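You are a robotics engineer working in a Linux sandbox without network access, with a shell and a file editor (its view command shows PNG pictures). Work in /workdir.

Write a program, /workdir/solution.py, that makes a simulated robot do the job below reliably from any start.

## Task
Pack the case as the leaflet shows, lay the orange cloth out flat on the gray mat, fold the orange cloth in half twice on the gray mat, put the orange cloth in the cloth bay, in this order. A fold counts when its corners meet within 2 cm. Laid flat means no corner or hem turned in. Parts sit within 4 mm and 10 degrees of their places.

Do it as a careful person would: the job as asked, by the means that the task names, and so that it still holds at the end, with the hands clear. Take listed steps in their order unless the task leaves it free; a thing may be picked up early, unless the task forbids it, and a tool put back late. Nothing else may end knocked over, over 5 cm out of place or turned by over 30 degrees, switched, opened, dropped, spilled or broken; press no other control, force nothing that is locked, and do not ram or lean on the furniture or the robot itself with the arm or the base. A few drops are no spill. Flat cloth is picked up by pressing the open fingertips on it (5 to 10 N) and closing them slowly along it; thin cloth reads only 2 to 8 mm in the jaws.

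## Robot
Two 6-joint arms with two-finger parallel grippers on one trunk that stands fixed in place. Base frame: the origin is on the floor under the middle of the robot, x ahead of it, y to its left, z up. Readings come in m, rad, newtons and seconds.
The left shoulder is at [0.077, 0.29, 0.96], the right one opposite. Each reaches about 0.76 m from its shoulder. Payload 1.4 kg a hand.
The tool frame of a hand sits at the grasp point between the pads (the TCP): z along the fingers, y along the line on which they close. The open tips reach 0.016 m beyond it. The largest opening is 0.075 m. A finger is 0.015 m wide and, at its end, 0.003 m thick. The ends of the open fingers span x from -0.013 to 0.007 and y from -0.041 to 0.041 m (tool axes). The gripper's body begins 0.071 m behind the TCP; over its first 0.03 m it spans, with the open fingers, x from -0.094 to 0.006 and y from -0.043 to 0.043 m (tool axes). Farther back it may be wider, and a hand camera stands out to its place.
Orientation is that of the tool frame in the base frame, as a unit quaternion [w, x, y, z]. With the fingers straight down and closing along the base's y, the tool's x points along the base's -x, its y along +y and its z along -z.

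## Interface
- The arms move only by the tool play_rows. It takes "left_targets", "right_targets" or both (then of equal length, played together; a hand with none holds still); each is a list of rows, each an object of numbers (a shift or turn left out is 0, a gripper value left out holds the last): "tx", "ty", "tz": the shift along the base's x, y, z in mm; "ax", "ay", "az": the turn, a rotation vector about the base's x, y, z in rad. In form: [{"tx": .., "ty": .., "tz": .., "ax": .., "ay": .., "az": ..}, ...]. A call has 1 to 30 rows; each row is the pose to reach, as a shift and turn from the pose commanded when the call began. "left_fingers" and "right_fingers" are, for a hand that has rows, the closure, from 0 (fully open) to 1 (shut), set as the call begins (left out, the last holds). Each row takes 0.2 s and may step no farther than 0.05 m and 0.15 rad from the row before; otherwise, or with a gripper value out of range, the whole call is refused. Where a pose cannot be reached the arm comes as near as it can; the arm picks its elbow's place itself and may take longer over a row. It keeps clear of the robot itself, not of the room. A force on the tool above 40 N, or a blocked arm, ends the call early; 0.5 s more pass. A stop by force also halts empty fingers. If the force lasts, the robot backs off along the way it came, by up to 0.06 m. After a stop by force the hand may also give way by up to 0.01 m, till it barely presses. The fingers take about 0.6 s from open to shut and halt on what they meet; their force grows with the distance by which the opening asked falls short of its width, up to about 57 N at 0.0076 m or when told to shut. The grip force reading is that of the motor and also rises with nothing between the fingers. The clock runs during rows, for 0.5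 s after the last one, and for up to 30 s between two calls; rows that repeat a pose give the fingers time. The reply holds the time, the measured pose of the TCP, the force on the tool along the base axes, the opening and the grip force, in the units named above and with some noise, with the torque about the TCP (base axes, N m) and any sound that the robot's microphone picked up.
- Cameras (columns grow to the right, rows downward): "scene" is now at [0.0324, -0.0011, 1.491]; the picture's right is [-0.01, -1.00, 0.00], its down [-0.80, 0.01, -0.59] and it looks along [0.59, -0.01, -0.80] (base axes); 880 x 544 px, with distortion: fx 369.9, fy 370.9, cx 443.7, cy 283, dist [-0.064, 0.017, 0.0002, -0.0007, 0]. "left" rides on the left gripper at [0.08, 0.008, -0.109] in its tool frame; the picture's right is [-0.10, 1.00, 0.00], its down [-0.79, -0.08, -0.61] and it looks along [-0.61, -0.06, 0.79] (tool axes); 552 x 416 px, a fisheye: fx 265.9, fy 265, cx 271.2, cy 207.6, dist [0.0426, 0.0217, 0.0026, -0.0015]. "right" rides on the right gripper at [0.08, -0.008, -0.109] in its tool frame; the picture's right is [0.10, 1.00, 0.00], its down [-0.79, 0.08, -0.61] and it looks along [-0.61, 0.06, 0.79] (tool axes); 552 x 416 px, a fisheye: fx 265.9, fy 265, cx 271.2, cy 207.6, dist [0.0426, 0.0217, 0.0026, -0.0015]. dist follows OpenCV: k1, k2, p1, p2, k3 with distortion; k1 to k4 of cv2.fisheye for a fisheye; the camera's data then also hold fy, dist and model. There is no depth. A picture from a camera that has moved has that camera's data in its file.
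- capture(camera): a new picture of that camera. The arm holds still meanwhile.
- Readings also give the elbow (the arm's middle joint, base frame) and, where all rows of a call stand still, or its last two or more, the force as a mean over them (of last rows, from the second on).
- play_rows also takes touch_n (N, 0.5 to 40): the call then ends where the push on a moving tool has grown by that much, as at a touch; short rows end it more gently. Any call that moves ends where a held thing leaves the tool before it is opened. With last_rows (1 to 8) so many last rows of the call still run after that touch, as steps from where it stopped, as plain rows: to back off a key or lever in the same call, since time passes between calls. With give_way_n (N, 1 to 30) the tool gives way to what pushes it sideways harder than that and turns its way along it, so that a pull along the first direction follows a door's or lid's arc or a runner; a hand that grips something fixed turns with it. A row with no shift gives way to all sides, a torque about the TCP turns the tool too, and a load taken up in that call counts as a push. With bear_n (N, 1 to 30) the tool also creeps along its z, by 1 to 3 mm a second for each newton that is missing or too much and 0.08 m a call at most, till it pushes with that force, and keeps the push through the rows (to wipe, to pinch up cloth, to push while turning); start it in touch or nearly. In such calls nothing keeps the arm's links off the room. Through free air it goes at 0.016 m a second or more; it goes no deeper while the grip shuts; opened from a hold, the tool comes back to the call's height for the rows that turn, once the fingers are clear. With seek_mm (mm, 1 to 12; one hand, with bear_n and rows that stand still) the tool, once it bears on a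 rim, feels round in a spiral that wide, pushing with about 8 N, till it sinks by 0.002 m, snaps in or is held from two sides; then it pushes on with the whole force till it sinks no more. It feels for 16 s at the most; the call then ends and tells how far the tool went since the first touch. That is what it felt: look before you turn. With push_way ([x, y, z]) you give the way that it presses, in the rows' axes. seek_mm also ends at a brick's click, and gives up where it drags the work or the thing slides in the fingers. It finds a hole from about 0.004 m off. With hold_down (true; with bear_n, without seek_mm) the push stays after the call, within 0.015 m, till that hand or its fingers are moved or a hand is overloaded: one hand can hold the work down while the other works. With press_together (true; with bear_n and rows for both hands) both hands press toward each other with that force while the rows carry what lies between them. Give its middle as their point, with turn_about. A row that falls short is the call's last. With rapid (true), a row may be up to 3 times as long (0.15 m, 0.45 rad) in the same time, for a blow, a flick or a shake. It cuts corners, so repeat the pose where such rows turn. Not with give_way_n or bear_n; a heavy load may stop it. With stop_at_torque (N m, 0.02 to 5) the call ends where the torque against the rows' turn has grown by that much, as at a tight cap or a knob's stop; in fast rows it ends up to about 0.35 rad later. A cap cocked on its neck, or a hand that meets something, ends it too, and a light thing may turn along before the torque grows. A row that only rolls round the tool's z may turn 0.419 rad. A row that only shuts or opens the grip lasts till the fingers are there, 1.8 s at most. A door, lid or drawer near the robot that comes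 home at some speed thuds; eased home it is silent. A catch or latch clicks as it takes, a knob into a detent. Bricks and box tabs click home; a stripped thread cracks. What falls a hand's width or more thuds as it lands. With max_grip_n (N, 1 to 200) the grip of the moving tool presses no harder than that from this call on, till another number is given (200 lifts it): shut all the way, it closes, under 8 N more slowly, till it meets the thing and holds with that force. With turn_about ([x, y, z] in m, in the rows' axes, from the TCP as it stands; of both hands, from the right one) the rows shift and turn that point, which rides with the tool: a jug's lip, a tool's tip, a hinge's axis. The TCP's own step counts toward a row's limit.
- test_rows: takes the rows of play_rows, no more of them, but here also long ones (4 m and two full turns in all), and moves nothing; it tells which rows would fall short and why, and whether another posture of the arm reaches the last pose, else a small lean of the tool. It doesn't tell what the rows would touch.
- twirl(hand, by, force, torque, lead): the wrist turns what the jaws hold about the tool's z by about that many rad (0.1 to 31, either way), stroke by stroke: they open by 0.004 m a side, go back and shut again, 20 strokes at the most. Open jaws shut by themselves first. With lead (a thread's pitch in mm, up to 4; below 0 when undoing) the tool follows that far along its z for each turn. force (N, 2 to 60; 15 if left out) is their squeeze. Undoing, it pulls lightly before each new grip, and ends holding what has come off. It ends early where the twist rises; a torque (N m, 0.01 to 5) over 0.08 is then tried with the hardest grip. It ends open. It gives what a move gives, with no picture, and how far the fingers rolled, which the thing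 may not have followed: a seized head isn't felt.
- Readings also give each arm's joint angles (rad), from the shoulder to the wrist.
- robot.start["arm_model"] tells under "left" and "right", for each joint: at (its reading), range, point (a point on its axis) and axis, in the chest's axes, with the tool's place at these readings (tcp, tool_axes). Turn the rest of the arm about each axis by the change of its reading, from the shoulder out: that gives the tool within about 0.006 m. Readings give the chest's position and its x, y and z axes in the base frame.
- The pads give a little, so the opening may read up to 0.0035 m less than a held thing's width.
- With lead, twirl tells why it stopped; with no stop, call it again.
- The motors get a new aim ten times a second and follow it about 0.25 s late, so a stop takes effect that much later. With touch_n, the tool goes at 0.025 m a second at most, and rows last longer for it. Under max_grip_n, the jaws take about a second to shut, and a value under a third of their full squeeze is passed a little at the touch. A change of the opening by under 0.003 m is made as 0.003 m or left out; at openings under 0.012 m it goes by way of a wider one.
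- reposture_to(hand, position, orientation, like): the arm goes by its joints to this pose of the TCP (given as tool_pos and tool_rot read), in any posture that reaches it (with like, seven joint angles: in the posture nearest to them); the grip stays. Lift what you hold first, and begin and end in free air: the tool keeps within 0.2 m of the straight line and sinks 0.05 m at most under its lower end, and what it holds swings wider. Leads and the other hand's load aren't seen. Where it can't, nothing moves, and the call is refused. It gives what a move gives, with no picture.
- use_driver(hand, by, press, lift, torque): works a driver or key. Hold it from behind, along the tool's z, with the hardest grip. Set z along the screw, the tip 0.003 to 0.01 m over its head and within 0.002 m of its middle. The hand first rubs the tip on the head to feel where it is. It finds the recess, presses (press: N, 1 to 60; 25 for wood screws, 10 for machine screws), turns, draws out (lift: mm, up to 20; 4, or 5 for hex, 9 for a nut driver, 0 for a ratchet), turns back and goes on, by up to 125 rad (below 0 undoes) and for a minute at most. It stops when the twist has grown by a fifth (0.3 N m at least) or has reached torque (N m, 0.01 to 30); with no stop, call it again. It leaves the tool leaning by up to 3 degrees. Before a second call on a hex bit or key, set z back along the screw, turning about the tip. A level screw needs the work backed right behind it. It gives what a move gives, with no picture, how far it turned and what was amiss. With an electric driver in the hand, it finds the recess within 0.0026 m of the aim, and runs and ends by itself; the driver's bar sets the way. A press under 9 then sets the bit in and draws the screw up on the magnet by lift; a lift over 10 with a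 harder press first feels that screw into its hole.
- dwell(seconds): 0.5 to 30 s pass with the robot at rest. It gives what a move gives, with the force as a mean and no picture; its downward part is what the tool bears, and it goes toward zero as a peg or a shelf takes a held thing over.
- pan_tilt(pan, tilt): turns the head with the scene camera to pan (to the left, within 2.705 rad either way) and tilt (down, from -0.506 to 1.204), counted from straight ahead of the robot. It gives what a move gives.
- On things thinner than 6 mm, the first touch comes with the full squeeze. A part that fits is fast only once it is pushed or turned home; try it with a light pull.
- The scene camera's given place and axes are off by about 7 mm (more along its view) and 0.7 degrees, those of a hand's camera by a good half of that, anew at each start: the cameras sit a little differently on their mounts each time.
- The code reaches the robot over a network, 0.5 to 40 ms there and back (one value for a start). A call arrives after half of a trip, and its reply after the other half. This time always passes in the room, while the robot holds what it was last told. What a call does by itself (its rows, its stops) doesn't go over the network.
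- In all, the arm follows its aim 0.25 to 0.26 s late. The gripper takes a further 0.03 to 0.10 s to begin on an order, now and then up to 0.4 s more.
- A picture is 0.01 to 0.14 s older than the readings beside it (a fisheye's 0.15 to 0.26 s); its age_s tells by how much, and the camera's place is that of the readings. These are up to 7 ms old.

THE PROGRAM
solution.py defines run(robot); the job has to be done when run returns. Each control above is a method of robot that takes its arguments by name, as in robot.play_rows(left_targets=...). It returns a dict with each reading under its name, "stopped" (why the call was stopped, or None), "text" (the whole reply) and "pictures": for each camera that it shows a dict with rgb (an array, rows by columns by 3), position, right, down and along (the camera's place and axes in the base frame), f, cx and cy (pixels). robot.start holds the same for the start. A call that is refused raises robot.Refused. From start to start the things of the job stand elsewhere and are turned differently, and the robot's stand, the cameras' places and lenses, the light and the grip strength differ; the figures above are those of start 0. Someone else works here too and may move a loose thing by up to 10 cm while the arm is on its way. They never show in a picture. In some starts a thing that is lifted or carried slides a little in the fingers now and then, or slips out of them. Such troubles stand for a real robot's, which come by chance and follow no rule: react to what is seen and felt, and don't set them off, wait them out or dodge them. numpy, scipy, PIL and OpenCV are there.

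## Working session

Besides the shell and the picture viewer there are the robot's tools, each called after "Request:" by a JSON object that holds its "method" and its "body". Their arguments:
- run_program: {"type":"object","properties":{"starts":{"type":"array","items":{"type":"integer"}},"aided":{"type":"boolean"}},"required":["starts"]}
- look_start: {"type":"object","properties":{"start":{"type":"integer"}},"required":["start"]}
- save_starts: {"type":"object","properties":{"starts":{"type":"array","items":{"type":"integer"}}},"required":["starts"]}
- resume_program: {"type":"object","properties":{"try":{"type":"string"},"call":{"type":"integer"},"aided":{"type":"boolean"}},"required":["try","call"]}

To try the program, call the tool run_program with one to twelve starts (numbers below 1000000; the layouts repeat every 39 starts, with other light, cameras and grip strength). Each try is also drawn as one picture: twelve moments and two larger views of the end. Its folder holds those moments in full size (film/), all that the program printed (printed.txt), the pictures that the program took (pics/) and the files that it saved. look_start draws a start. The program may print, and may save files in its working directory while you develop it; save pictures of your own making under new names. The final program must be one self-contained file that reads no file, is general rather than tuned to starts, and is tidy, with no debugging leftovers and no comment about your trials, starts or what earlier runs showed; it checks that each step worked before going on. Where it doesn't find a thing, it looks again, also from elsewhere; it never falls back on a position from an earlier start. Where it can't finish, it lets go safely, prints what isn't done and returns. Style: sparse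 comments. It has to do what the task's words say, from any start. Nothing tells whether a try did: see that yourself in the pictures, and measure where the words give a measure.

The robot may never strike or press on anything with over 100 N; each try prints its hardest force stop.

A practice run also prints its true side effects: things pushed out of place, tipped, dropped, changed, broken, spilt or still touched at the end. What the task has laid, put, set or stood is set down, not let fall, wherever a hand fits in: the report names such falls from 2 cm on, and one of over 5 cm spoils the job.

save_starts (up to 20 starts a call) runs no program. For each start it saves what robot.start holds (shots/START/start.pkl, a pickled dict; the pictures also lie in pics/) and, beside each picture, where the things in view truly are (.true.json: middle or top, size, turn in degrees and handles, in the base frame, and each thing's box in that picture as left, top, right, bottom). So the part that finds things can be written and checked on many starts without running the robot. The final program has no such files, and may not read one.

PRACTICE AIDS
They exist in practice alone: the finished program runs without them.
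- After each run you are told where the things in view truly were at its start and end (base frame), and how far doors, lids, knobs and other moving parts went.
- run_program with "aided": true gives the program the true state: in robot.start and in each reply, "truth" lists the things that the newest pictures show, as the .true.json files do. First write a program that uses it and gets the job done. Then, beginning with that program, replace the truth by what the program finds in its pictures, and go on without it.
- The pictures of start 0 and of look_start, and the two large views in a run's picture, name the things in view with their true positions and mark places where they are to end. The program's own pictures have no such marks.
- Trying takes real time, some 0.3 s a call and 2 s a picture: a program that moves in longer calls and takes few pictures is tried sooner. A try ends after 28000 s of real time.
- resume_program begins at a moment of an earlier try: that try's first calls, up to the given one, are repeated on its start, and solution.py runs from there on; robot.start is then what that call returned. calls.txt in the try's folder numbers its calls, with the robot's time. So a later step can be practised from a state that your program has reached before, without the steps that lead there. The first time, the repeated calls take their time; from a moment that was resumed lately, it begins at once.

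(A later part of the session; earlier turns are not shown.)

```bash
cd /workdir; cat src/g_pack.py; cat v/exp_pack.py
```

```text
POCKET_DEPTH = 0.0173
# The leaflet's steps: part, its place in the case, its turn there, the height at which it starts to go in.
LEAFLET = [
    [("splicing roll", (*SHORT_PEG[:2], FOAM_Z), 0.0, SHORT_PEG[2]),
     ("red leader roll", (*TALL_PEG[:2], FOAM_Z), 0.0, TALL_PEG[2]),
     ("splicing block", (*SLOT, FOAM_Z - POCKET_DEPTH), np.pi / 2, FOAM_Z)],
    [("oil bottle", (*POCKETS["oil bottle"][:2], FOAM_Z - POCKET_DEPTH), 0.0, FOAM_Z),
     ("head brush", (*POCKETS["head brush"][:2], FOAM_Z - POCKET_DEPTH), 0.0, FOAM_Z),
     ("green leader roll", (*TALL_PEG[:2], FOAM_Z + 0.016), 0.0, TALL_PEG[2])],
    [("swab tube", (*POCKETS["swab tube"][:2], FOAM_Z - POCKET_DEPTH), 0.0, FOAM_Z),
     ("cleaner bottle", (*POCKETS["cleaner bottle"][:2], FOAM_Z - POCKET_DEPTH), 0.0, FOAM_Z)]]
SURE, LET_GO = 0.72, 0.002
# Where to aim beside a part's place, try after try, in mm along the tool's x and y.
TRIES = ((0, 0), (0, 0), (-1.3, 0), (1.3, 0), (-2.6, 0), (2.6, 0), (0, 1.2), (0, -1.2))


class Part:
    def __init__(self, name, place, turn, mouth):
        self.name, self.shape, self.place, self.mouth = name, SHAPES[name], pose(place, rot_z(turn)), mouth
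        self.T, self.packed = None, False

    @property
    def centre(self):
        return apply(self.T, self.shape.height / 2 * UP)

    @property
    def upright(self):
        return self.T[2, 2] > 0.8

    def body(self, T=None):
        return apply(self.T if T is None else T, self.shape.hull)


class Setback(Exception):
    """An attempt that failed and can be made again."""


class Packer:
    """Packs the parts into the case with the right arm."""

    def __init__(self, rig):
        self.rig, self.arm, self.site = rig, rig.right, rig.site
        self.steps = [[Part(*row) for row in step] for step in LEAFLET]
        self.parts = [part for step in self.steps for part in step]
        self.held, self.load, self.outline = None, None, None

    def others(self, part=None):
        return [other for other in self.parts if other is not part and other.T is not None]

    def goal(self, part):
        return self.site.poses["case"] @ part.place

    def look(self, part=None, pressing=False):
        """A picture from the hand, with what stands before the given part marked as hiding it."""
        bodies = [other.body()[::4] for other in self.others(part)]
        own = [] if part is None else [part.body() if self.load is None else apply(self.arm.T, self.load)]
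        view = self.rig.look(self.arm, bodies + own, pressing)
        for body, behind in itertools.product(bodies, own):
            if norm(body.mean(0) - view.eye) < norm(behind.mean(0) - view.eye) and body[:, 2].max() > behind[:, 2].min():
                view.cover(body, 2)
        return view

    # Finding the parts

    def adopt(self, part, views, spots, floor=SURE):
        """Looks for the part at these spots; takes the best sighting that is sure and not inside another part."""
        taken = [other.centre for other in self.others(part)]
        for sighting in seek(views, self.site, part.shape, spots):
            if sighting.score > floor and all(norm(sighting.centre - centre) > 0.015 for centre in taken):
                part.T, part.packed = sighting.T, False
                log('found', part.name, sighting.centre, 'up', sighting.T[2, 2], sighting.colour, sighting.fit.share)  # DEV
                if isinstance(part.shape, Block):
                    self.find_groove(part, views)
                return True
        return False

    @staticmethod
    def find_groove(part, views):
        flipped = part.T @ pose(part.shape.height * UP, rot([np.pi, 0, 0]))
        this, other = (part.shape.grooved(views, T) for T in (part.T, flipped))
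        if (0.08 if this is None else this) < (0.08 if other is None else other):
            part.T = flipped

    def survey(self, views=None):
        """Finds the parts whose places are not known: beside the case first, then all over the table."""
        near = [(0.06, -0.21, 0.5), (-0.02, -0.25, -0.9), (-0.04, -0.26, 1.2), (-0.06, -0.17, -1.4)]
        wide = [(0.0, -0.02, 0.0), (-0.02, 0.05, 1.0), (0.05, -0.3, -1.4), (0.04, -0.12, 1.4)]
        for stops, spots in (([], table_spots(self.site)), (near, table_spots(self.site)),
                             (wide, np.vstack([table_spots(self.site), table_spots(self.site, (-0.2, 0.16), (-0.11, 0.5))]))):
            if stops or views:
                views = list(views or []) if stops is not near else []
                for x, y, yaw in stops:
                    self.travel(self.rig.hover(self.arm, apply(self.site.poses["case"], (x, y, 0.95)), yaw), OPEN)
                    views.append(self.look())
                if stops is wide:
                    self.rig.park([self.arm])
                    self.rig.face(apply(self.site.poses["case"], (0, -0.1, TABLE_Z)))
                    views.append(self.rig.scene())
                for part in self.parts:
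                    if part.T is None and not self.sits(part, views):
                        self.adopt(part, views, spots)
            if all(part.T is not None for part in self.parts):
                return

    def keep_track(self, view, part):
        """Forgets the places of the loose parts near this one that are no longer where they were."""
        for other in self.others():
            if not other.packed and norm(other.centre - part.centre) < 0.14:
                colour, sight = (float(v[0]) for v in likeness([view], self.site, other.shape, other.T))
                if sight > 0.8 and colour < 0.0:
                    seen = sight_near([view], self.site, other.shape, other.T)
                    log('not as before', other.name, colour, sight, seen.colour, seen.fit.share, (seen.centre - other.centre) * 1000)  # DEV
                    if seen.fit.share < 0.45 or norm(seen.centre - other.centre) > 0.005:
                        other.T = None

    def sits(self, part, views):
        """Whether the views show the part at its place."""
        goal = self.goal(part)
        seen = Sighting(views, self.site, part.shape, goal, spread(0.0012, 0.03), above=FOAM_Z)
        log('sits', part.name, gap(goal, seen.T) * 1000, seen.colour, seen.fit.share, seen.sight) if seen.score > 0 else 0  # DEV
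        if seen.score > 0.5:
            part.T, part.packed = goal, True
        return seen.score > 0.5

    # Moving

    def travel(self, T, opening=None, then=()):
        """Straight up over all the parts, across to above the pose, and down through it and any further poses."""
        arm, rig = self.arm, self.rig
        for height in CLEAR_Z + np.arange(0.0, 0.1, 0.02):
            start, end = (lifted(P, OPEN, self.load, height) for P in (arm.T, T))
            path = rig.line(arm, [start if arm.ease(start) > -0.06 else lifted(arm.T, OPEN, self.load)], 0.025)
            across = rig.swing(arm, end if arm.ease(end) > -0.06 else lifted(T, OPEN, self.load), start=path[-1])
            if all(norm(gap(P, lifted(P, OPEN, self.load, CLEAR_Z - 0.012))) < 1e-6 for P in map(arm.true_at, across)):
                break
        if opening is not None and opening > arm.width and norm(gap(arm.T, start)) > 0.01:
            self.checked(rig.play({arm: path}))
            path = []
        path += across + rig.line(arm, [T, *then], 0.02, across[-1])
        self.checked(rig.play({arm: path + path[-1:]}, opening))

    @staticmethod
    def checked(stopped):
        if stopped:
            raise Setback(stopped)

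    def plan(self, part, barred=(), aside=False):
        """A grasp and the tool's poses to pick and to place: in the case if it can be, else at a better spot."""
        shape, planner = part.shape, Planner(self.arm, Room(self.site, [p.body()[::3] for p in self.others(part)]))
        planner.barred = list(barred)
        spins = [pose(np.zeros(3), rot_z(angle)) for angle in shape.spins]

        def spots(axes):
            return [(T := self.standing(shape, spot, rot_z(yaw) @ axes),
                     cost + 4 * (norm(T[:2, 2]) - T[:2, 2] @ unit(self.arm.base[:2] - T[:2, 3])))
                    for spot, cost in self.free_spots(part) for yaw in np.arange(12) * np.pi / 6]

        if part.upright:
            ways = (shape, plain_grasps(shape), [part.T @ spin for spin in spins])
            home = [(shifted(self.goal(part), LET_GO * UP) @ spin, 0.0) for spin in spins]
            return (not aside and planner.carry(*ways, home)) or planner.carry(*ways, spots(np.eye(3)))
        overturned = part.T[2, 2] < -0.8
        lying = rot(np.cross(vec(0, 1, 0) if overturned else unit(part.T[2, :3] * (1, 1, 0)), UP) * np.pi / 2)
        ways = (shape, turning_grasps(shape, part.T), [part.T])
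        return ((not overturned and planner.carry(*ways, spots(np.eye(3)), 1.0))
                or planner.carry(*ways, spots(lying), 1.0))

    def standing(self, shape, spot, axes):
        T = pose(spot, axes) @ pose(-shape.height / 2 * UP)
        return shifted(T, (spot[2] - apply(T, shape.hull)[:, 2].min()) * UP)

    def free_spots(self, part):
        """A few level places with room around them, each with a cost."""
        spots = table_spots(self.site, (-0.14, 0.13), (-0.36, 0.07))[::7]
        ring = ring_edge(np.zeros(3), 0.045, ANY, 12)[:, :3]
        level = np.abs(self.site.floor(spots[:, None] + ring) - spots[:, 2:]).max(1) < 0.001
        spots = spots[level & (spots[:, 2] < FOAM_Z)]
        room = np.min([np.linalg.norm((spots - other.centre)[:, :2], axis=1) for other in self.others(part)], 0)
        costs = (20 * np.maximum(0.13 - room, 0) + 1.0 * self.site.within("case", spots, CASE_HALF)
                 + 6 * np.abs(np.linalg.norm((spots - self.arm.base)[:, :2], axis=1) - 0.35))
        order = np.argsort(costs + 100 * (room < 0.07))
        return [(spots[k], costs[k]) for k in order[apart(spots[order], 0.06, 3)]]

    def choose(self, part, aside=False):
        """A plan that the robot itself finds clear of its own body, or None."""
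        barred = []
        while len(barred) < 12 and (found := self.plan(part, barred, aside)):
            blocked = [T for T in found[2:] if not self.rig.reachable(
                self.arm, self.rig.swing(self.arm, lifted(T, OPEN)) + [self.arm.joints_for(T)[0]])]
            log('plan', part.name, found[0], [np.r_[T[:3, 3], np.arccos(-T[2, 2]), np.arctan2(-T[1, 0], -T[0, 0])].round(3).tolist() for T in found[2:]], 'blocked', len(blocked))  # DEV
            if not blocked:
                return (part, *found[1:])
            barred += blocked
        return None

    def next_move(self, part):
        """The plan for this part or, where it is hemmed in, for moving a neighbour aside."""
        for other in sorted(self.others(), key=lambda other: norm(other.centre - part.centre)):
            if not other.packed and norm(other.centre - part.centre) < 0.13:
                if move := self.choose(other, aside=other is not part):
                    return move
        part.T = None
        raise Setback("no grasp of the %s is in reach" % part.name)

    def pick(self, part, grasp, pick):
        arm, rig = self.arm, self.rig
        top = part.body()[:, 2].max()
        for height in (CLEAR_Z, top + 0.012):
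            high = lifted(pick, OPEN, z=height)
            if height < CLEAR_Z:
                self.checked(rig.move(arm, [high], 0.02, rest=1))
            else:
                self.travel(high, grasp.opening)
            view, known = self.look(part), len(self.others())
            self.keep_track(view, part)
            if len(self.others()) < known:
                raise Setback("a part was moved")
            seen = sight_near([view], self.site, part.shape, part.T)
            log('near', part.name, (seen.centre - part.centre) * 1000, seen.colour, seen.fit.share, seen.sight, view.located)  # DEV
            if seen.score > 0.55 and seen.sight > 0.4:
                T = aligned(seen.T, part.T, part.shape)
                part.T, pick = T, T @ inverse(part.T) @ pick
        self.checked(rig.line_up(arm, pick, 0.0014))
        rig.hold([arm], 0.0, 2)
        log('grip', arm.width, grasp.width, arm.squeeze, gap(pick, arm.T) * 1000)  # DEV
        if not -0.006 < arm.width - grasp.width < 0.004:
            self.let_go(part, grasp.opening)
            raise Setback("the %s was not gripped" % part.name)
        held = inverse(arm.T) @ part.T
        self.keep(part, shifted(held, (0, -apply(held, apply(grasp.T, PAD))[1], 0)))
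        self.anchor(part, self.look(part), part.T[2, 3])

    def keep(self, part, held):
        self.held, self.load = held, apply(held, part.shape.hull[::4])

    def anchor(self, part, view, z):
        """Learns how the part sits in the fingers, from a picture in which it rests at a known height."""
        T = view.tool @ self.held
        seen = Sighting([view], self.site, part.shape, shifted(T, (z - T[2, 3]) * UP),
                        spread((0.002, 0.002, 0.0002), (0.003, 0.003, 0.02)))
        log('anchor', part.name, gap(self.held, inverse(view.tool) @ seen.T) * 1000, seen.colour, seen.fit.share, view.located)  # DEV
        self.keep(part, inverse(view.tool) @ seen.T)
        self.trace(part, view)

    def trace(self, part, view):
        T = view.tool @ self.held
        self.outline = placed(traced(view, part.shape.edges(T, view)), inverse(T))

    def watch(self, part, grasp, pressing=False):
        """Looks whether the part has slid in the fingers since; returns the view."""
        if self.arm.width < grasp.width - 0.007:
            self.let_go(part, OPEN)
            raise Setback("the %s slipped out" % part.name)
        view = self.look(part, pressing)
        if len(self.outline) < 14:
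            self.trace(part, view)
        T, axes = view.tool @ self.held, np.kron(np.eye(2), view.tool[:3, :3])
        cov = axes @ spread((0.006, 0.0005, 0.007), (0.01, 0.15, 0.02)) @ axes.T

        def edges_of(P, _):
            return placed(self.outline, P)

        still = Fit([view], edges_of, T, 1e-6 * cov, (2,))
        log('   still', still.share, len(self.outline), view.located)  # DEV
        if still.share < 0.6 and still.expected > 12:
            slid = Fit([view], edges_of, search_pose([view], edges_of, T, cov), cov, (4, 3, 2), T, 0.3)
            log('   slid?', slid.share, gap(self.held, inverse(view.tool) @ slid.T) * 1000)  # DEV
            if slid.share > max(still.share + 0.25, 0.55):
                self.keep(part, inverse(view.tool) @ slid.T)
        return view

    def let_go(self, part, opening):
        self.rig.hold([self.arm], opening, 2)
        self.load, part.T = None, None
        self.rig.move(self.arm, [shifted(self.arm.T, 0.015 * UP)], 0.008, free=False)
        self.rig.move(self.arm, [lifted(self.arm.T, opening)], 0.025)

    def tool_for(self, part, T, z):
        """The tool's pose that holds the part at this pose, raised or lowered to this height."""
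        T = aligned(T, self.arm.T @ self.held, part.shape)
        return shifted(T, (z - T[2, 3]) * UP) @ inverse(self.held)

    def sink(self, depth, rock=0.0):
        """Goes straight on down, rocking the part about its middle if asked."""
        arm = self.arm
        low, pivot = shifted(arm.true_at(arm.aimed), -depth * UP), pose(arm.at - 0.025 * UP)
        turns = [(rock * np.cos(a), rock * np.sin(a), 0) for a in np.arange(9) * np.pi / 2] if rock else []
        self.checked(self.rig.move(arm, [low] + [pivot @ pose(np.zeros(3), rot(turn)) @ inverse(pivot) @ low
                                                 for turn in turns] + [low], 0.004, rest=1, free=False))

    def enter(self, part, grasp, goal, may_anchor):
        """One try at the mouth of the part's place; tells whether the part went in."""
        arm, rig = self.arm, self.rig
        for _ in range(2):
            self.checked(rig.line_up(arm, self.tool_for(part, goal, part.mouth + 0.003), 0.0009))
            self.watch(part, grasp)
            miss = gap(arm.T, self.tool_for(part, goal, part.mouth + 0.003))
            log('miss', miss * 1000)  # DEV
            if norm(miss[:2]) < 0.001:
                break
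        self.sink(0.01 - miss[2])
        log('pushed', gap(arm.T, self.tool_for(part, goal, part.mouth - 0.007)) * 1000, arm.force)  # DEV
        if (arm.T @ self.held)[2, 3] < part.mouth - 0.0055:
            return True
        view = self.watch(part, grasp, pressing=True)
        depth = part.mouth - (view.tool @ self.held)[2, 3]
        log('depth', depth * 1000, gap(view.tool, self.tool_for(part, goal, part.mouth)) * 1000)  # DEV
        if depth < 0.0035 and view.located and may_anchor:
            self.anchor(part, view, part.mouth)
        return depth >= 0.0035

    def seat(self, part, grasp, goal):
        """Lowers the entered part to the bottom; tells whether it got there."""
        arm = self.arm
        self.sink((arm.true_at(arm.aimed) @ self.held)[2, 3] - goal[2, 3])
        for rock in (0.0, 0.03, 0.06):
            if rock:
                self.sink(0.003, rock)
            height = (self.watch(part, grasp, pressing=True).tool @ self.held)[2, 3] - goal[2, 3]
            log('down', height * 1000, ((arm.T @ self.held)[2, 3] - goal[2, 3]) * 1000, arm.force)  # DEV
            if height < 0.003:
                return True
        return False

    def insert(self, part, grasp, goal):
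        arm = self.arm
        self.travel(shifted(goal, (part.mouth + 0.014 - goal[2, 3]) * UP) @ inverse(self.held))
        self.watch(part, grasp)
        for k, (x, y) in enumerate(TRIES):
            aim = shifted(goal, (x * unit(np.cross(arm.T[:3, 1], UP)) + y * arm.T[:3, 1]) / 1000)
            if self.enter(part, grasp, aim, k == 0) and self.seat(part, grasp, goal):
                self.let_go(part, grasp.letting_go)
                if not self.sits(part, [self.look()]):
                    raise Setback("the %s is not at its place" % part.name)
                return
            self.checked(self.rig.move(arm, [self.tool_for(part, aim, part.mouth + 0.008)], 0.008, free=False))
        raise Setback("the %s does not go in" % part.name)

    def set_down(self, part, grasp, T):
        self.travel(shifted(T, 0.016 * UP) @ inverse(self.held))
        self.watch(part, grasp)
        self.checked(self.rig.line_up(self.arm, self.tool_for(part, T, T[2, 3] + 0.003), 0.002))
        self.sink((self.arm.T @ self.held)[2, 3] - T[2, 3] + 0.001)
        self.let_go(part, grasp.opening)
        part.T = T

    def carry(self, part, grasp, pick, place):
        """Takes the part to its place in the case or to another spot; after a setback, back to where it stood."""
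        part.T = pick @ inverse(grasp.T)
        self.pick(part, grasp, pick)
        target, origin = place @ inverse(grasp.T), self.arm.T @ self.held
        try:
            if norm((target - self.goal(part))[:3, 3]) < 2 * LET_GO:
                self.insert(part, grasp, shifted(target, -LET_GO * UP))
            else:
                self.set_down(part, grasp, target)
        finally:
            if self.load is not None:
                self.set_down(part, grasp, origin)

    def pack(self, part):
        for _ in range(9):
            try:
                if any(other.T is None for other in self.parts):
                    self.survey()
                if part.packed:
                    return
                if part.T is None:
                    raise Unfinished("the %s was not found" % part.name)
                self.carry(*self.next_move(part))
            except Setback as setback:
                log('SETBACK', setback)  # DEV
                print("Trying again:", setback)
                if self.load is not None:
                    raise Unfinished("a part could not be set down") from setback
        if not part.packed:
            raise Unfinished("the %s is not packed" % part.name)


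def aligned(T, like, shape):
    """The pose T of a part, spun about its own axis, if it is round, to lie as near as it can to another."""
    if isinstance(shape, Block):
        return T
    own = T[:3, :3].T @ like[:3, :3]
    return T @ pose(np.zeros(3), rot_z(np.arctan2(own[1, 0] - own[0, 1], own[0, 0] + own[1, 1])))
def experiment(robot):
    rig=Rig(robot)
    views=rig.calibrate()
    P=Packer(rig); P.survey([v for v in views if getattr(v,'located',1)])
    for p in P.parts:
        P.pack(p)
    rig.park([rig.right])
    checkpoint('packed',rig)
```

```bash
cd /workdir; cat src/f_plan.py; sed -n 1,60p src/a_geom.py; cat dev.py; cat fl.sh sv.sh
```

```text
PAD = vec(-0.002, 0.0, 0.009)
# A finger along tool z, from its root to its tip: z, how far it spans toward -x, its thickness.
FINGER_SIZE = np.array([[-0.078, -0.050, -0.012, TIP], [-0.094, -0.065, -0.030, -0.008], [0.028, 0.023, 0.0076, 0.003]])
CLEAR_Z = 0.86


def outside(*gaps):
    gaps = np.array(gaps)
    return np.linalg.norm(np.maximum(gaps, 0), axis=0) + np.minimum(gaps.max(0), 0)


def hand_gap(points, width):
    """Distances of points in the tool's frame from the fingers, the gripper's body, the wrist and the camera."""
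    x, y, z = points.T
    span, thickness = (np.interp(z, FINGER_SIZE[0], size) for size in FINGER_SIZE[1:])
    out = np.abs(y) - width / 2
    return np.min([outside(0.75 * (span - x), x - 0.006, -out, 0.9 * (out - thickness), z - TIP, -0.078 - z),
                   outside(-0.094 - x, x - 0.006, np.abs(y) - 0.05, z + 0.068, -0.135 - z),
                   outside(np.hypot(x + 0.044, y) - 0.04, z + 0.1, -0.26 - z),
                   np.sqrt((x - np.clip(x, 0, 0.086)) ** 2 + y ** 2 + (z + 0.116) ** 2) - 0.018], 0)


def hand_outline(width):
    """Points of the hand that could touch a floor, in the tool's frame."""
    z = np.linspace(-0.078, TIP, 12)
    span, thickness = (np.interp(z, FINGER_SIZE[0], size) for size in FINGER_SIZE[1:])
    fingers = [np.c_[x, side * (width / 2 + out), z] for x in (span, 0 * z + 0.006) for side in (-1, 1)
               for out in (0 * z, thickness)]
    camera = [(0.086 + 0.017 * np.sin(a), y, 0.017 * np.cos(a) - 0.116) for a in (0, 0.8, 1.6) for y in (-0.02, 0.02)]
    return np.vstack(fingers + [camera, list(itertools.product((-0.094,), (-0.04, 0.04), (-0.07, -0.135)))])


class Room:
    """What the hand has to keep clear of."""

    def __init__(self, site, bodies=()):
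        self.site = site
        y, z = np.mgrid[-0.39:0.5:0.015, 0:0.27:0.015].reshape(2, -1)
        keep = (y > -0.13) | ((y < -0.16) & (z < 0.13))
        leaflet_and_shirt = np.c_[np.where(y > -0.13, 0.19 + 0.36 * z, 0.2 + 0.5 * z), y, TABLE_Z + z][keep]
        pegs = [ring_edge(top, PEG_RADIUS, ANY, 12)[:, :3] for top in (TALL_PEG, SHORT_PEG)]
        stand = np.vstack([np.mgrid[0.04:0.166:0.0125, -0.44:0.441:0.011, 0.863:0.864].reshape(3, -1).T,
                           np.mgrid[0.165:0.166, -0.44:0.441:0.011, 0.815:0.86:0.012].reshape(3, -1).T])
        self.points = np.vstack([apply(site.poses["case"], np.vstack([leaflet_and_shirt, *pegs])), stand, *bodies])

    def clearance(self, T, width, near=None):
        """How far the hand at this pose stays from things, and how far above its least height over the floor."""
        points = self.points if near is None else near
        outline = hand_outline(width)
        low = apply(T, outline) - (0.0025 + 0.04 * np.maximum(-outline[:, 2:], 0)) * UP
        low = low[low[:, 2] < RIM_Z + 0.01]
        around = low + 0.003 * np.array([[[1, 1, 0]], [[1, -1, 0]], [[-1, 1, 0]], [[-1, -1, 0]]])
        return (np.min(hand_gap(apply(inverse(T), points), width), initial=0.05),
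                np.min(low[:, 2] - self.site.floor(around), initial=0.01))

    def over_case(self, T, width):
        """Whether the hand at this pose stays above the case and its board."""
        points = apply(T, hand_outline(width)) + 0.005 * np.array([[[1, 1, 0]], [[1, -1, 0]], [[-1, 1, 0]], [[-1, -1, 0]]])
        floor = self.site.floor(points)
        return not np.any((floor > BAY_Z * self.site.within("case", points, CASE_HALF)) & (floor > TABLE_Z)
                          & (points[..., 2] < floor + 0.004))

    def around(self, point, reach=0.2):
        return self.points[np.linalg.norm(self.points - point, axis=1) < reach]


def lifted(T, width, load=None, z=CLEAR_Z):
    """The pose straight above at which the hand and its load (points in the tool's frame) stay over this height."""
    points = hand_outline(width) if load is None else np.vstack([hand_outline(width), load])
    return shifted(T, max(0.0, z - apply(T, points)[:, 2].min()) * UP)


class Grasp:
    """A way to hold a part: the tool's pose in the part's frame."""

    def __init__(self, point, axes, width, cost=0.0):
        self.T, self.width, self.cost = pose(point, axes) @ pose(-PAD), width, cost
        self.opening = min(width + 0.02, OPEN)
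        self.letting_go = min(width + 0.012, OPEN)


def plain_grasps(shape):
    ways = [(0.0, 2 * shape.radius, 0.0)]
    if isinstance(shape, Block):
        ways.append((np.pi / 2, 2 * shape.half[0], 3.0))
    return [Grasp(height * UP, facing_down(yaw, lean), width, cost + 0.3 * k + 0.5 * (lean < 0))
            for yaw, width, cost in ways for k, height in enumerate(shape.holds)
            for lean in (0, 0.15, 0.3, 0.42, 0.55, -0.15, -0.3, -0.42, -0.55)]


def turning_grasps(shape, T):
    """Grasps of a part that is off its foot, to carry it level or, by a quarter turn, to right it."""
    up = T[2, :3]
    if isinstance(shape, Block):
        points, width, yaws = np.outer((0.015, 0.021), UP), 2 * shape.half[0], (-np.pi / 2, np.pi / 2)
    else:
        bearing = np.arctan2(up[1], up[0])
        points, width, yaws = np.outer(shape.holds, UP), 2 * shape.radius, (bearing, bearing + np.pi)
    return [Grasp(point + back * up, facing_down(yaw, lean), width, 100 * back)
            for point in points for back in (0.0, 0.003, 0.005) for yaw in yaws
            for lean in np.arange(-np.pi, np.pi, np.pi / 24)]


class Planner:
    """Chooses the grasp and the tool's poses for carrying a part from one pose to one of several others."""

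    def __init__(self, arm, room):
        self.arm, self.room, self.barred = arm, room, []

    def _ranked(self, poses, width, load, steepest):
        ranked, near = [], {}
        for T, cost in poses:
            tilt = np.arccos(np.clip(-T[2, 2], -1, 1))
            if tilt > steepest or any(norm(gap(T, other)) < 0.01 for other in self.barred):
                continue
            cell = tuple(T[:2, 3] // 0.05)
            if cell not in near:
                near[cell] = self.room.around(T[:3, 3], 0.25)
            aside, above = self.room.clearance(T, width, near[cell])
            if aside > 0.002 and above > -0.0005:
                facing = unit(self.arm.base[:2] - T[:2, 3]) @ unit(T[:2, 0])
                ranked.append([cost + 3 * tilt ** 2 + 8 * max(0.0, 1 - aside / 0.018) ** 2 + 0.3 * (1 - facing),
                               T, lifted(T, width, load)])
        return sorted(ranked, key=lambda entry: entry[0])

    def _reached(self, ranked, limit):
        best = (limit, None)
        for cost, T, high in ranked:
            if cost >= best[0]:
                break
            ease = self.arm.ease(T)
            ease = min(ease, self.arm.ease(high)) if ease > 0 else ease
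            if ease > 0:
                best = min(best, (cost + 3 * max(0.0, 1 - ease / 0.3) ** 2, T), key=lambda entry: entry[0])
        return best

    def carry(self, shape, grasps, sources, goals, steepest=0.7):
        """The cheapest (cost, grasp, tool pose to pick, tool pose to place), or None. Goals come with a cost each."""
        options = []
        for grasp in grasps:
            load = apply(inverse(grasp.T), shape.hull[::5])
            picks = self._ranked([(T @ grasp.T, 0.0) for T in sources], grasp.opening, load, steepest)
            places = picks and self._ranked([(T @ grasp.T, cost) for T, cost in goals], grasp.letting_go, load, steepest)
            if places:
                options.append((grasp.cost + picks[0][0] + places[0][0], grasp, picks, places))
        best = (np.inf, None)
        for least, grasp, picks, places in sorted(options, key=lambda option: option[0]):
            if least >= best[0]:
                break
            pick_cost, pick = self._reached(picks, best[0] - least + picks[0][0])
            if pick is not None:
                place_cost, place = self._reached(places, best[0] - grasp.cost - pick_cost)
                if place is not None:
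                    best = (grasp.cost + pick_cost + place_cost, grasp, pick, place)
        return best if best[1] else None
"""Packs the tape care case, then spreads, folds and stows the orange cloth."""
import contextlib
import itertools

import cv2
import numpy as np
from scipy import ndimage, optimize, stats
from scipy.spatial.transform import Rotation

UP = np.array([0.0, 0.0, 1.0])
DOWN = np.diag([-1.0, 1.0, -1.0])
HANDS = ("left", "right")


def vec(*values):
    return np.array(values, float)


def unit(v):
    v = np.asarray(v, float)
    return v / (np.linalg.norm(v, axis=-1, keepdims=True) + 1e-12)


def norm(v):
    return float(np.linalg.norm(v))


def dot(a, b):
    return np.sum(a * b, -1)


def rot(rotvec):
    return cv2.Rodrigues(np.asarray(rotvec, float))[0]


def rotvec(matrix):
    return Rotation.from_matrix(matrix).as_rotvec()


def rot_z(angle):
    return rot([0.0, 0.0, angle])


def wrap(angle, period=2 * np.pi):
    return (angle + period / 2) % period - period / 2


def pose(position, matrix=None):
    T = np.eye(4)
    T[:3, 3] = position
    if matrix is not None:
        T[:3, :3] = matrix
    return T


def inverse(T):
    return pose(-T[:3, :3].T @ T[:3, 3], T[:3, :3].T)


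def apply(T, points):
import sys,glob,pickle,time,os
src=''.join(open(f).read() for f in sorted(glob.glob('/workdir/src/[a-y]_*.py')))
open('/tmp/lib_all.py','w').write(src)
exec(compile(src,'/tmp/lib_all.py','exec'))
np.set_printoptions(precision=4,suppress=True,linewidth=200)
from truth import truth
def unpack_views(ds):
    out=[]
    for d in ds:
        v=View.__new__(View); v.__dict__.update(d); v._tones={}; v.shades=None; out.append(v)
    return out
def load_cp(path):
    n,d=pickle.load(open(path,'rb'))
    site=Site.__new__(Site); site.__dict__.update(d['site'])
    return site,unpack_views(d['extra'].get('views',[])),d
def tile(ims,cols,out):
    h=max(i.shape[0] for i in ims); w=max(i.shape[1] for i in ims)
    ims=[cv2.copyMakeBorder(i,0,h-i.shape[0],0,w-i.shape[1],0) for i in ims]
    while len(ims)%cols: ims.append(ims[0]*0)
    cv2.imwrite(out,np.vstack([np.hstack(ims[i:i+cols]) for i in range(0,len(ims),cols)])[...,::-1])
TRUE_NAMES={'head cleaner bottle':'cleaner bottle'}
def true_parts(s,site,T=None):
    T=T or truth(s%39); C=site.poses['case']; off=-vec(*[t for t in truth(s%39) if t['name']=='tape care case'][0]['centre'][:2],0)
    out={}
    for t in T:
        n=TRUE_NAMES.get(t['name'],t['name'])
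        if n=='leader roll': n='red leader roll' if 'red leader roll' not in out else 'green leader roll'
        if n in SHAPES and n not in out: out[n]=(apply(C,t['centre']+off),np.radians(t['yaw'])+rotvec(C[:3,:3])[2],t['tilt'])
    return out
STARTS=(0,1,4,7,8,11,14,19,25,32,33,35)
def log(*a):
    if os.environ.get('L'): print(*a)
class FakeRobot:
    Refused=RuntimeError
    def __init__(s,start): s.start=start
def load_rig(path):
    site,views,d=load_cp(path); rig=Rig(FakeRobot(d['start'])); rig.site=site; rig.scene_fix=d['fix']
    for k,a in rig.arms.items(): a.__dict__.update(d['arms'][k])
    return rig,views,d
PICS=0
def true_cloth(*a): pass
HOOK=None
def peek(*a): pass
#!/bin/bash
for d in runs/$1_*; do echo "== $d"; grep -E "${2:-TRUE|area|DO |SETBACK|STOP|SHORT|FLAT|Error|stretch|wall}" $d/log.txt | sed 's/  */ /g; s/TRUE open/open/; s/00 top/ top/; s/corners//; s/, /,/g' | cut -c1-${W:-200}; done
#!/bin/bash
# sv.sh RUNNO cols size : top-down views at the surveys (area lines) of each start
a=""; for d in runs/$1_*; do c=$(grep -E "s\]  TRUE" $d/log.txt | sed 's/^\[\([0-9]*\) .*/\1/' | tail -${LAST:-99} | tr '\n' ',' | sed 's/,$//'); a="$a $(basename $d):$c"; done
rm -f v/a.png; ./py.sh osheet.py v/a.png $2 $3 $a 2>&1 | tail -3
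```

```bash
cd /workdir; sed -n 1,75p src/b_edges.py | grep -nE "=|#" | head -40; grep -n "BAY\|MAT_HALF\|CASE_HALF\|RIM_Z\|FOAM_Z\|TABLE_Z" src/b_edges.py src/a_geom.py | head -30; ls runs | tail -8; ls runs/033_start7; cat runs/033_start7/printed.txt | head -30
```

```text
3:# An edge is a row of: point, tangent, outward way, change of tones going outward (zero: any), facing.
4:# It shows where the eye is on its outward side (facing 1), on its inward side (-1) or always (0).
5:BRIGHTER, DARKER, LESS_RED, GREENER, ANY = (1, 0, 0), (-1, 0, 0), (0, -3, 0), (0, 0, 6), (0, 0, 0)
6:TONE_WEIGHTS = np.array([1, 3, 3], np.float32)
9:def line_edge(a, b, outward, change, count, facing=0):
10:    a, b = np.asarray(a, float), np.asarray(b, float)
11:    along = (np.arange(count)[:, None] + 0.5) / count
15:def ring_edge(centre, radius, change, count, facing=0):
16:    angle = np.arange(count) * 2 * np.pi / count
17:    out = np.c_[np.cos(angle), np.sin(angle), 0 * angle]
21:def box_edges(centre, half, z, change, step, facing=0):
22:    (x, y), (a, b) = centre, half
23:    sides = []
33:    R = T[:3, :3].T
39:    pixels = view.project(edges[:, :3])
40:    keep = view.sees(pixels, 5) & (edges[:, 12] * np.sum((view.eye - edges[:, :3]) * edges[:, 6:9], 1) >= 0)
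41:    edges, pixels = edges[keep], pixels[keep]
42:    tangent = unit(view.project(edges[:, :3] + 1e-4 * edges[:, 3:6]) - pixels)
43:    normal = np.c_[-tangent[:, 1], tangent[:, 0]]
44:    way = np.sum(normal * (view.project(edges[:, :3] + 1e-4 * edges[:, 6:9]) - pixels), 1)
50:    pixels = view.project(points)
51:    shift = np.stack([view.project(points + 1e-5 * axis) - pixels for axis in np.eye(3)], -1) / 1e-5
57:    return np.where(change.any(-1), np.sum(slope * change, -1), np.linalg.norm(slope * TONE_WEIGHTS, axis=-1))
62:    steps = np.arange(-reach - 1, reach + 1.01, 0.5)
63:    tangent = np.c_[normal[:, 1], -normal[:, 0]]
64:    probes = (pixels[:, None, None] + steps[:, None, None] * normal[:, None, None]
66:    profile = sample(view.tones(0.8), probes).mean(2)
67:    profile[..., 0] /= profile[..., 0].mean(1, keepdims=True)
68:    strength = contrast(profile[:, 2:] - profile[:, :-2], edges[:, None, 9:12])
69:    steps = steps[1:-1]
70:    best = np.argmax((strength * np.exp(-0.5 * (steps / reach) ** 2))[:, 1:-1], 1) + 1
71:    before, peak, after = (strength[np.arange(len(best)), best + k] for k in (-1, 0, 1))
72:    found = (peak >= before) & (peak >= after) & (peak > 0.03)
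73:    offset = np.where(found, steps[best] + 0.25 * (before - after) / np.minimum(before - 2 * peak + after, -1e-9), 0)
src/b_edges.py:181:TABLE_Z, BOARD_Z, BAY_Z, FOAM_Z, RIM_Z = 0.740, 0.749, 0.753, 0.7703, 0.7728
src/b_edges.py:182:MAT_HALF, BOARD_HALF, CASE_HALF = vec(0.18, 0.20), vec(0.16, 0.185), vec(0.1555, 0.1026)
src/b_edges.py:189:BAY, BAY_HALF = vec(0.063, 0.0), vec(0.088, 0.098)
src/b_edges.py:192:        [ring_edge(vec(x, y, FOAM_Z), r, BRIGHTER, 28) for x, y, r in POCKETS.values()]
src/b_edges.py:193:        + [box_edges(SLOT, SLOT_HALF, FOAM_Z, BRIGHTER, 0.0035),
src/b_edges.py:194:           box_edges(FOAM, FOAM_HALF, FOAM_Z, DARKER, 0.007),
src/b_edges.py:195:           box_edges((0.0, 0.0), CASE_HALF, RIM_Z, BRIGHTER, 0.009, -1)]),
src/b_edges.py:197:                        box_edges((0.0, 0.0), BOARD_HALF, TABLE_Z, LESS_RED, 0.008, 1)]),
src/b_edges.py:198:    "mat": box_edges((0.0, 0.0), MAT_HALF, TABLE_Z, GREENER, 0.01),
src/b_edges.py:213:        pivot = pose(apply(self.poses["case"], TABLE_Z * UP))
src/b_edges.py:238:        sight = points + (view.eye - points) * ((RIM_Z - points[:, 2]) / (view.eye[2] - points[:, 2]))[:, None]
src/b_edges.py:239:        return edges[~self.within("case", points, CASE_HALF + 0.006) & ~self.within("case", sight, CASE_HALF + 0.003)]
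src/b_edges.py:264:        z = np.where(self.within("board", points, BOARD_HALF), BOARD_Z, TABLE_Z)
src/b_edges.py:265:        z = np.where(self.within("case", points, CASE_HALF), RIM_Z, z)
src/b_edges.py:267:        z = np.where((np.abs(own - FOAM) < FOAM_HALF).all(-1), FOAM_Z, z)
src/b_edges.py:268:        return np.where((np.abs(own - BAY) < BAY_HALF).all(-1), BAY_Z, z)
032_start19
032_start32
032_start7
032_start8
033_start14
033_start19
033_start7
033_start8
calls.txt
cp_f1.pkl
cp_f2.pkl
cp_flat.pkl
cp_patted.pkl
film
film.png
log.txt
pics
printed.txt
rec.pkl
solution.py
views.pkl
```

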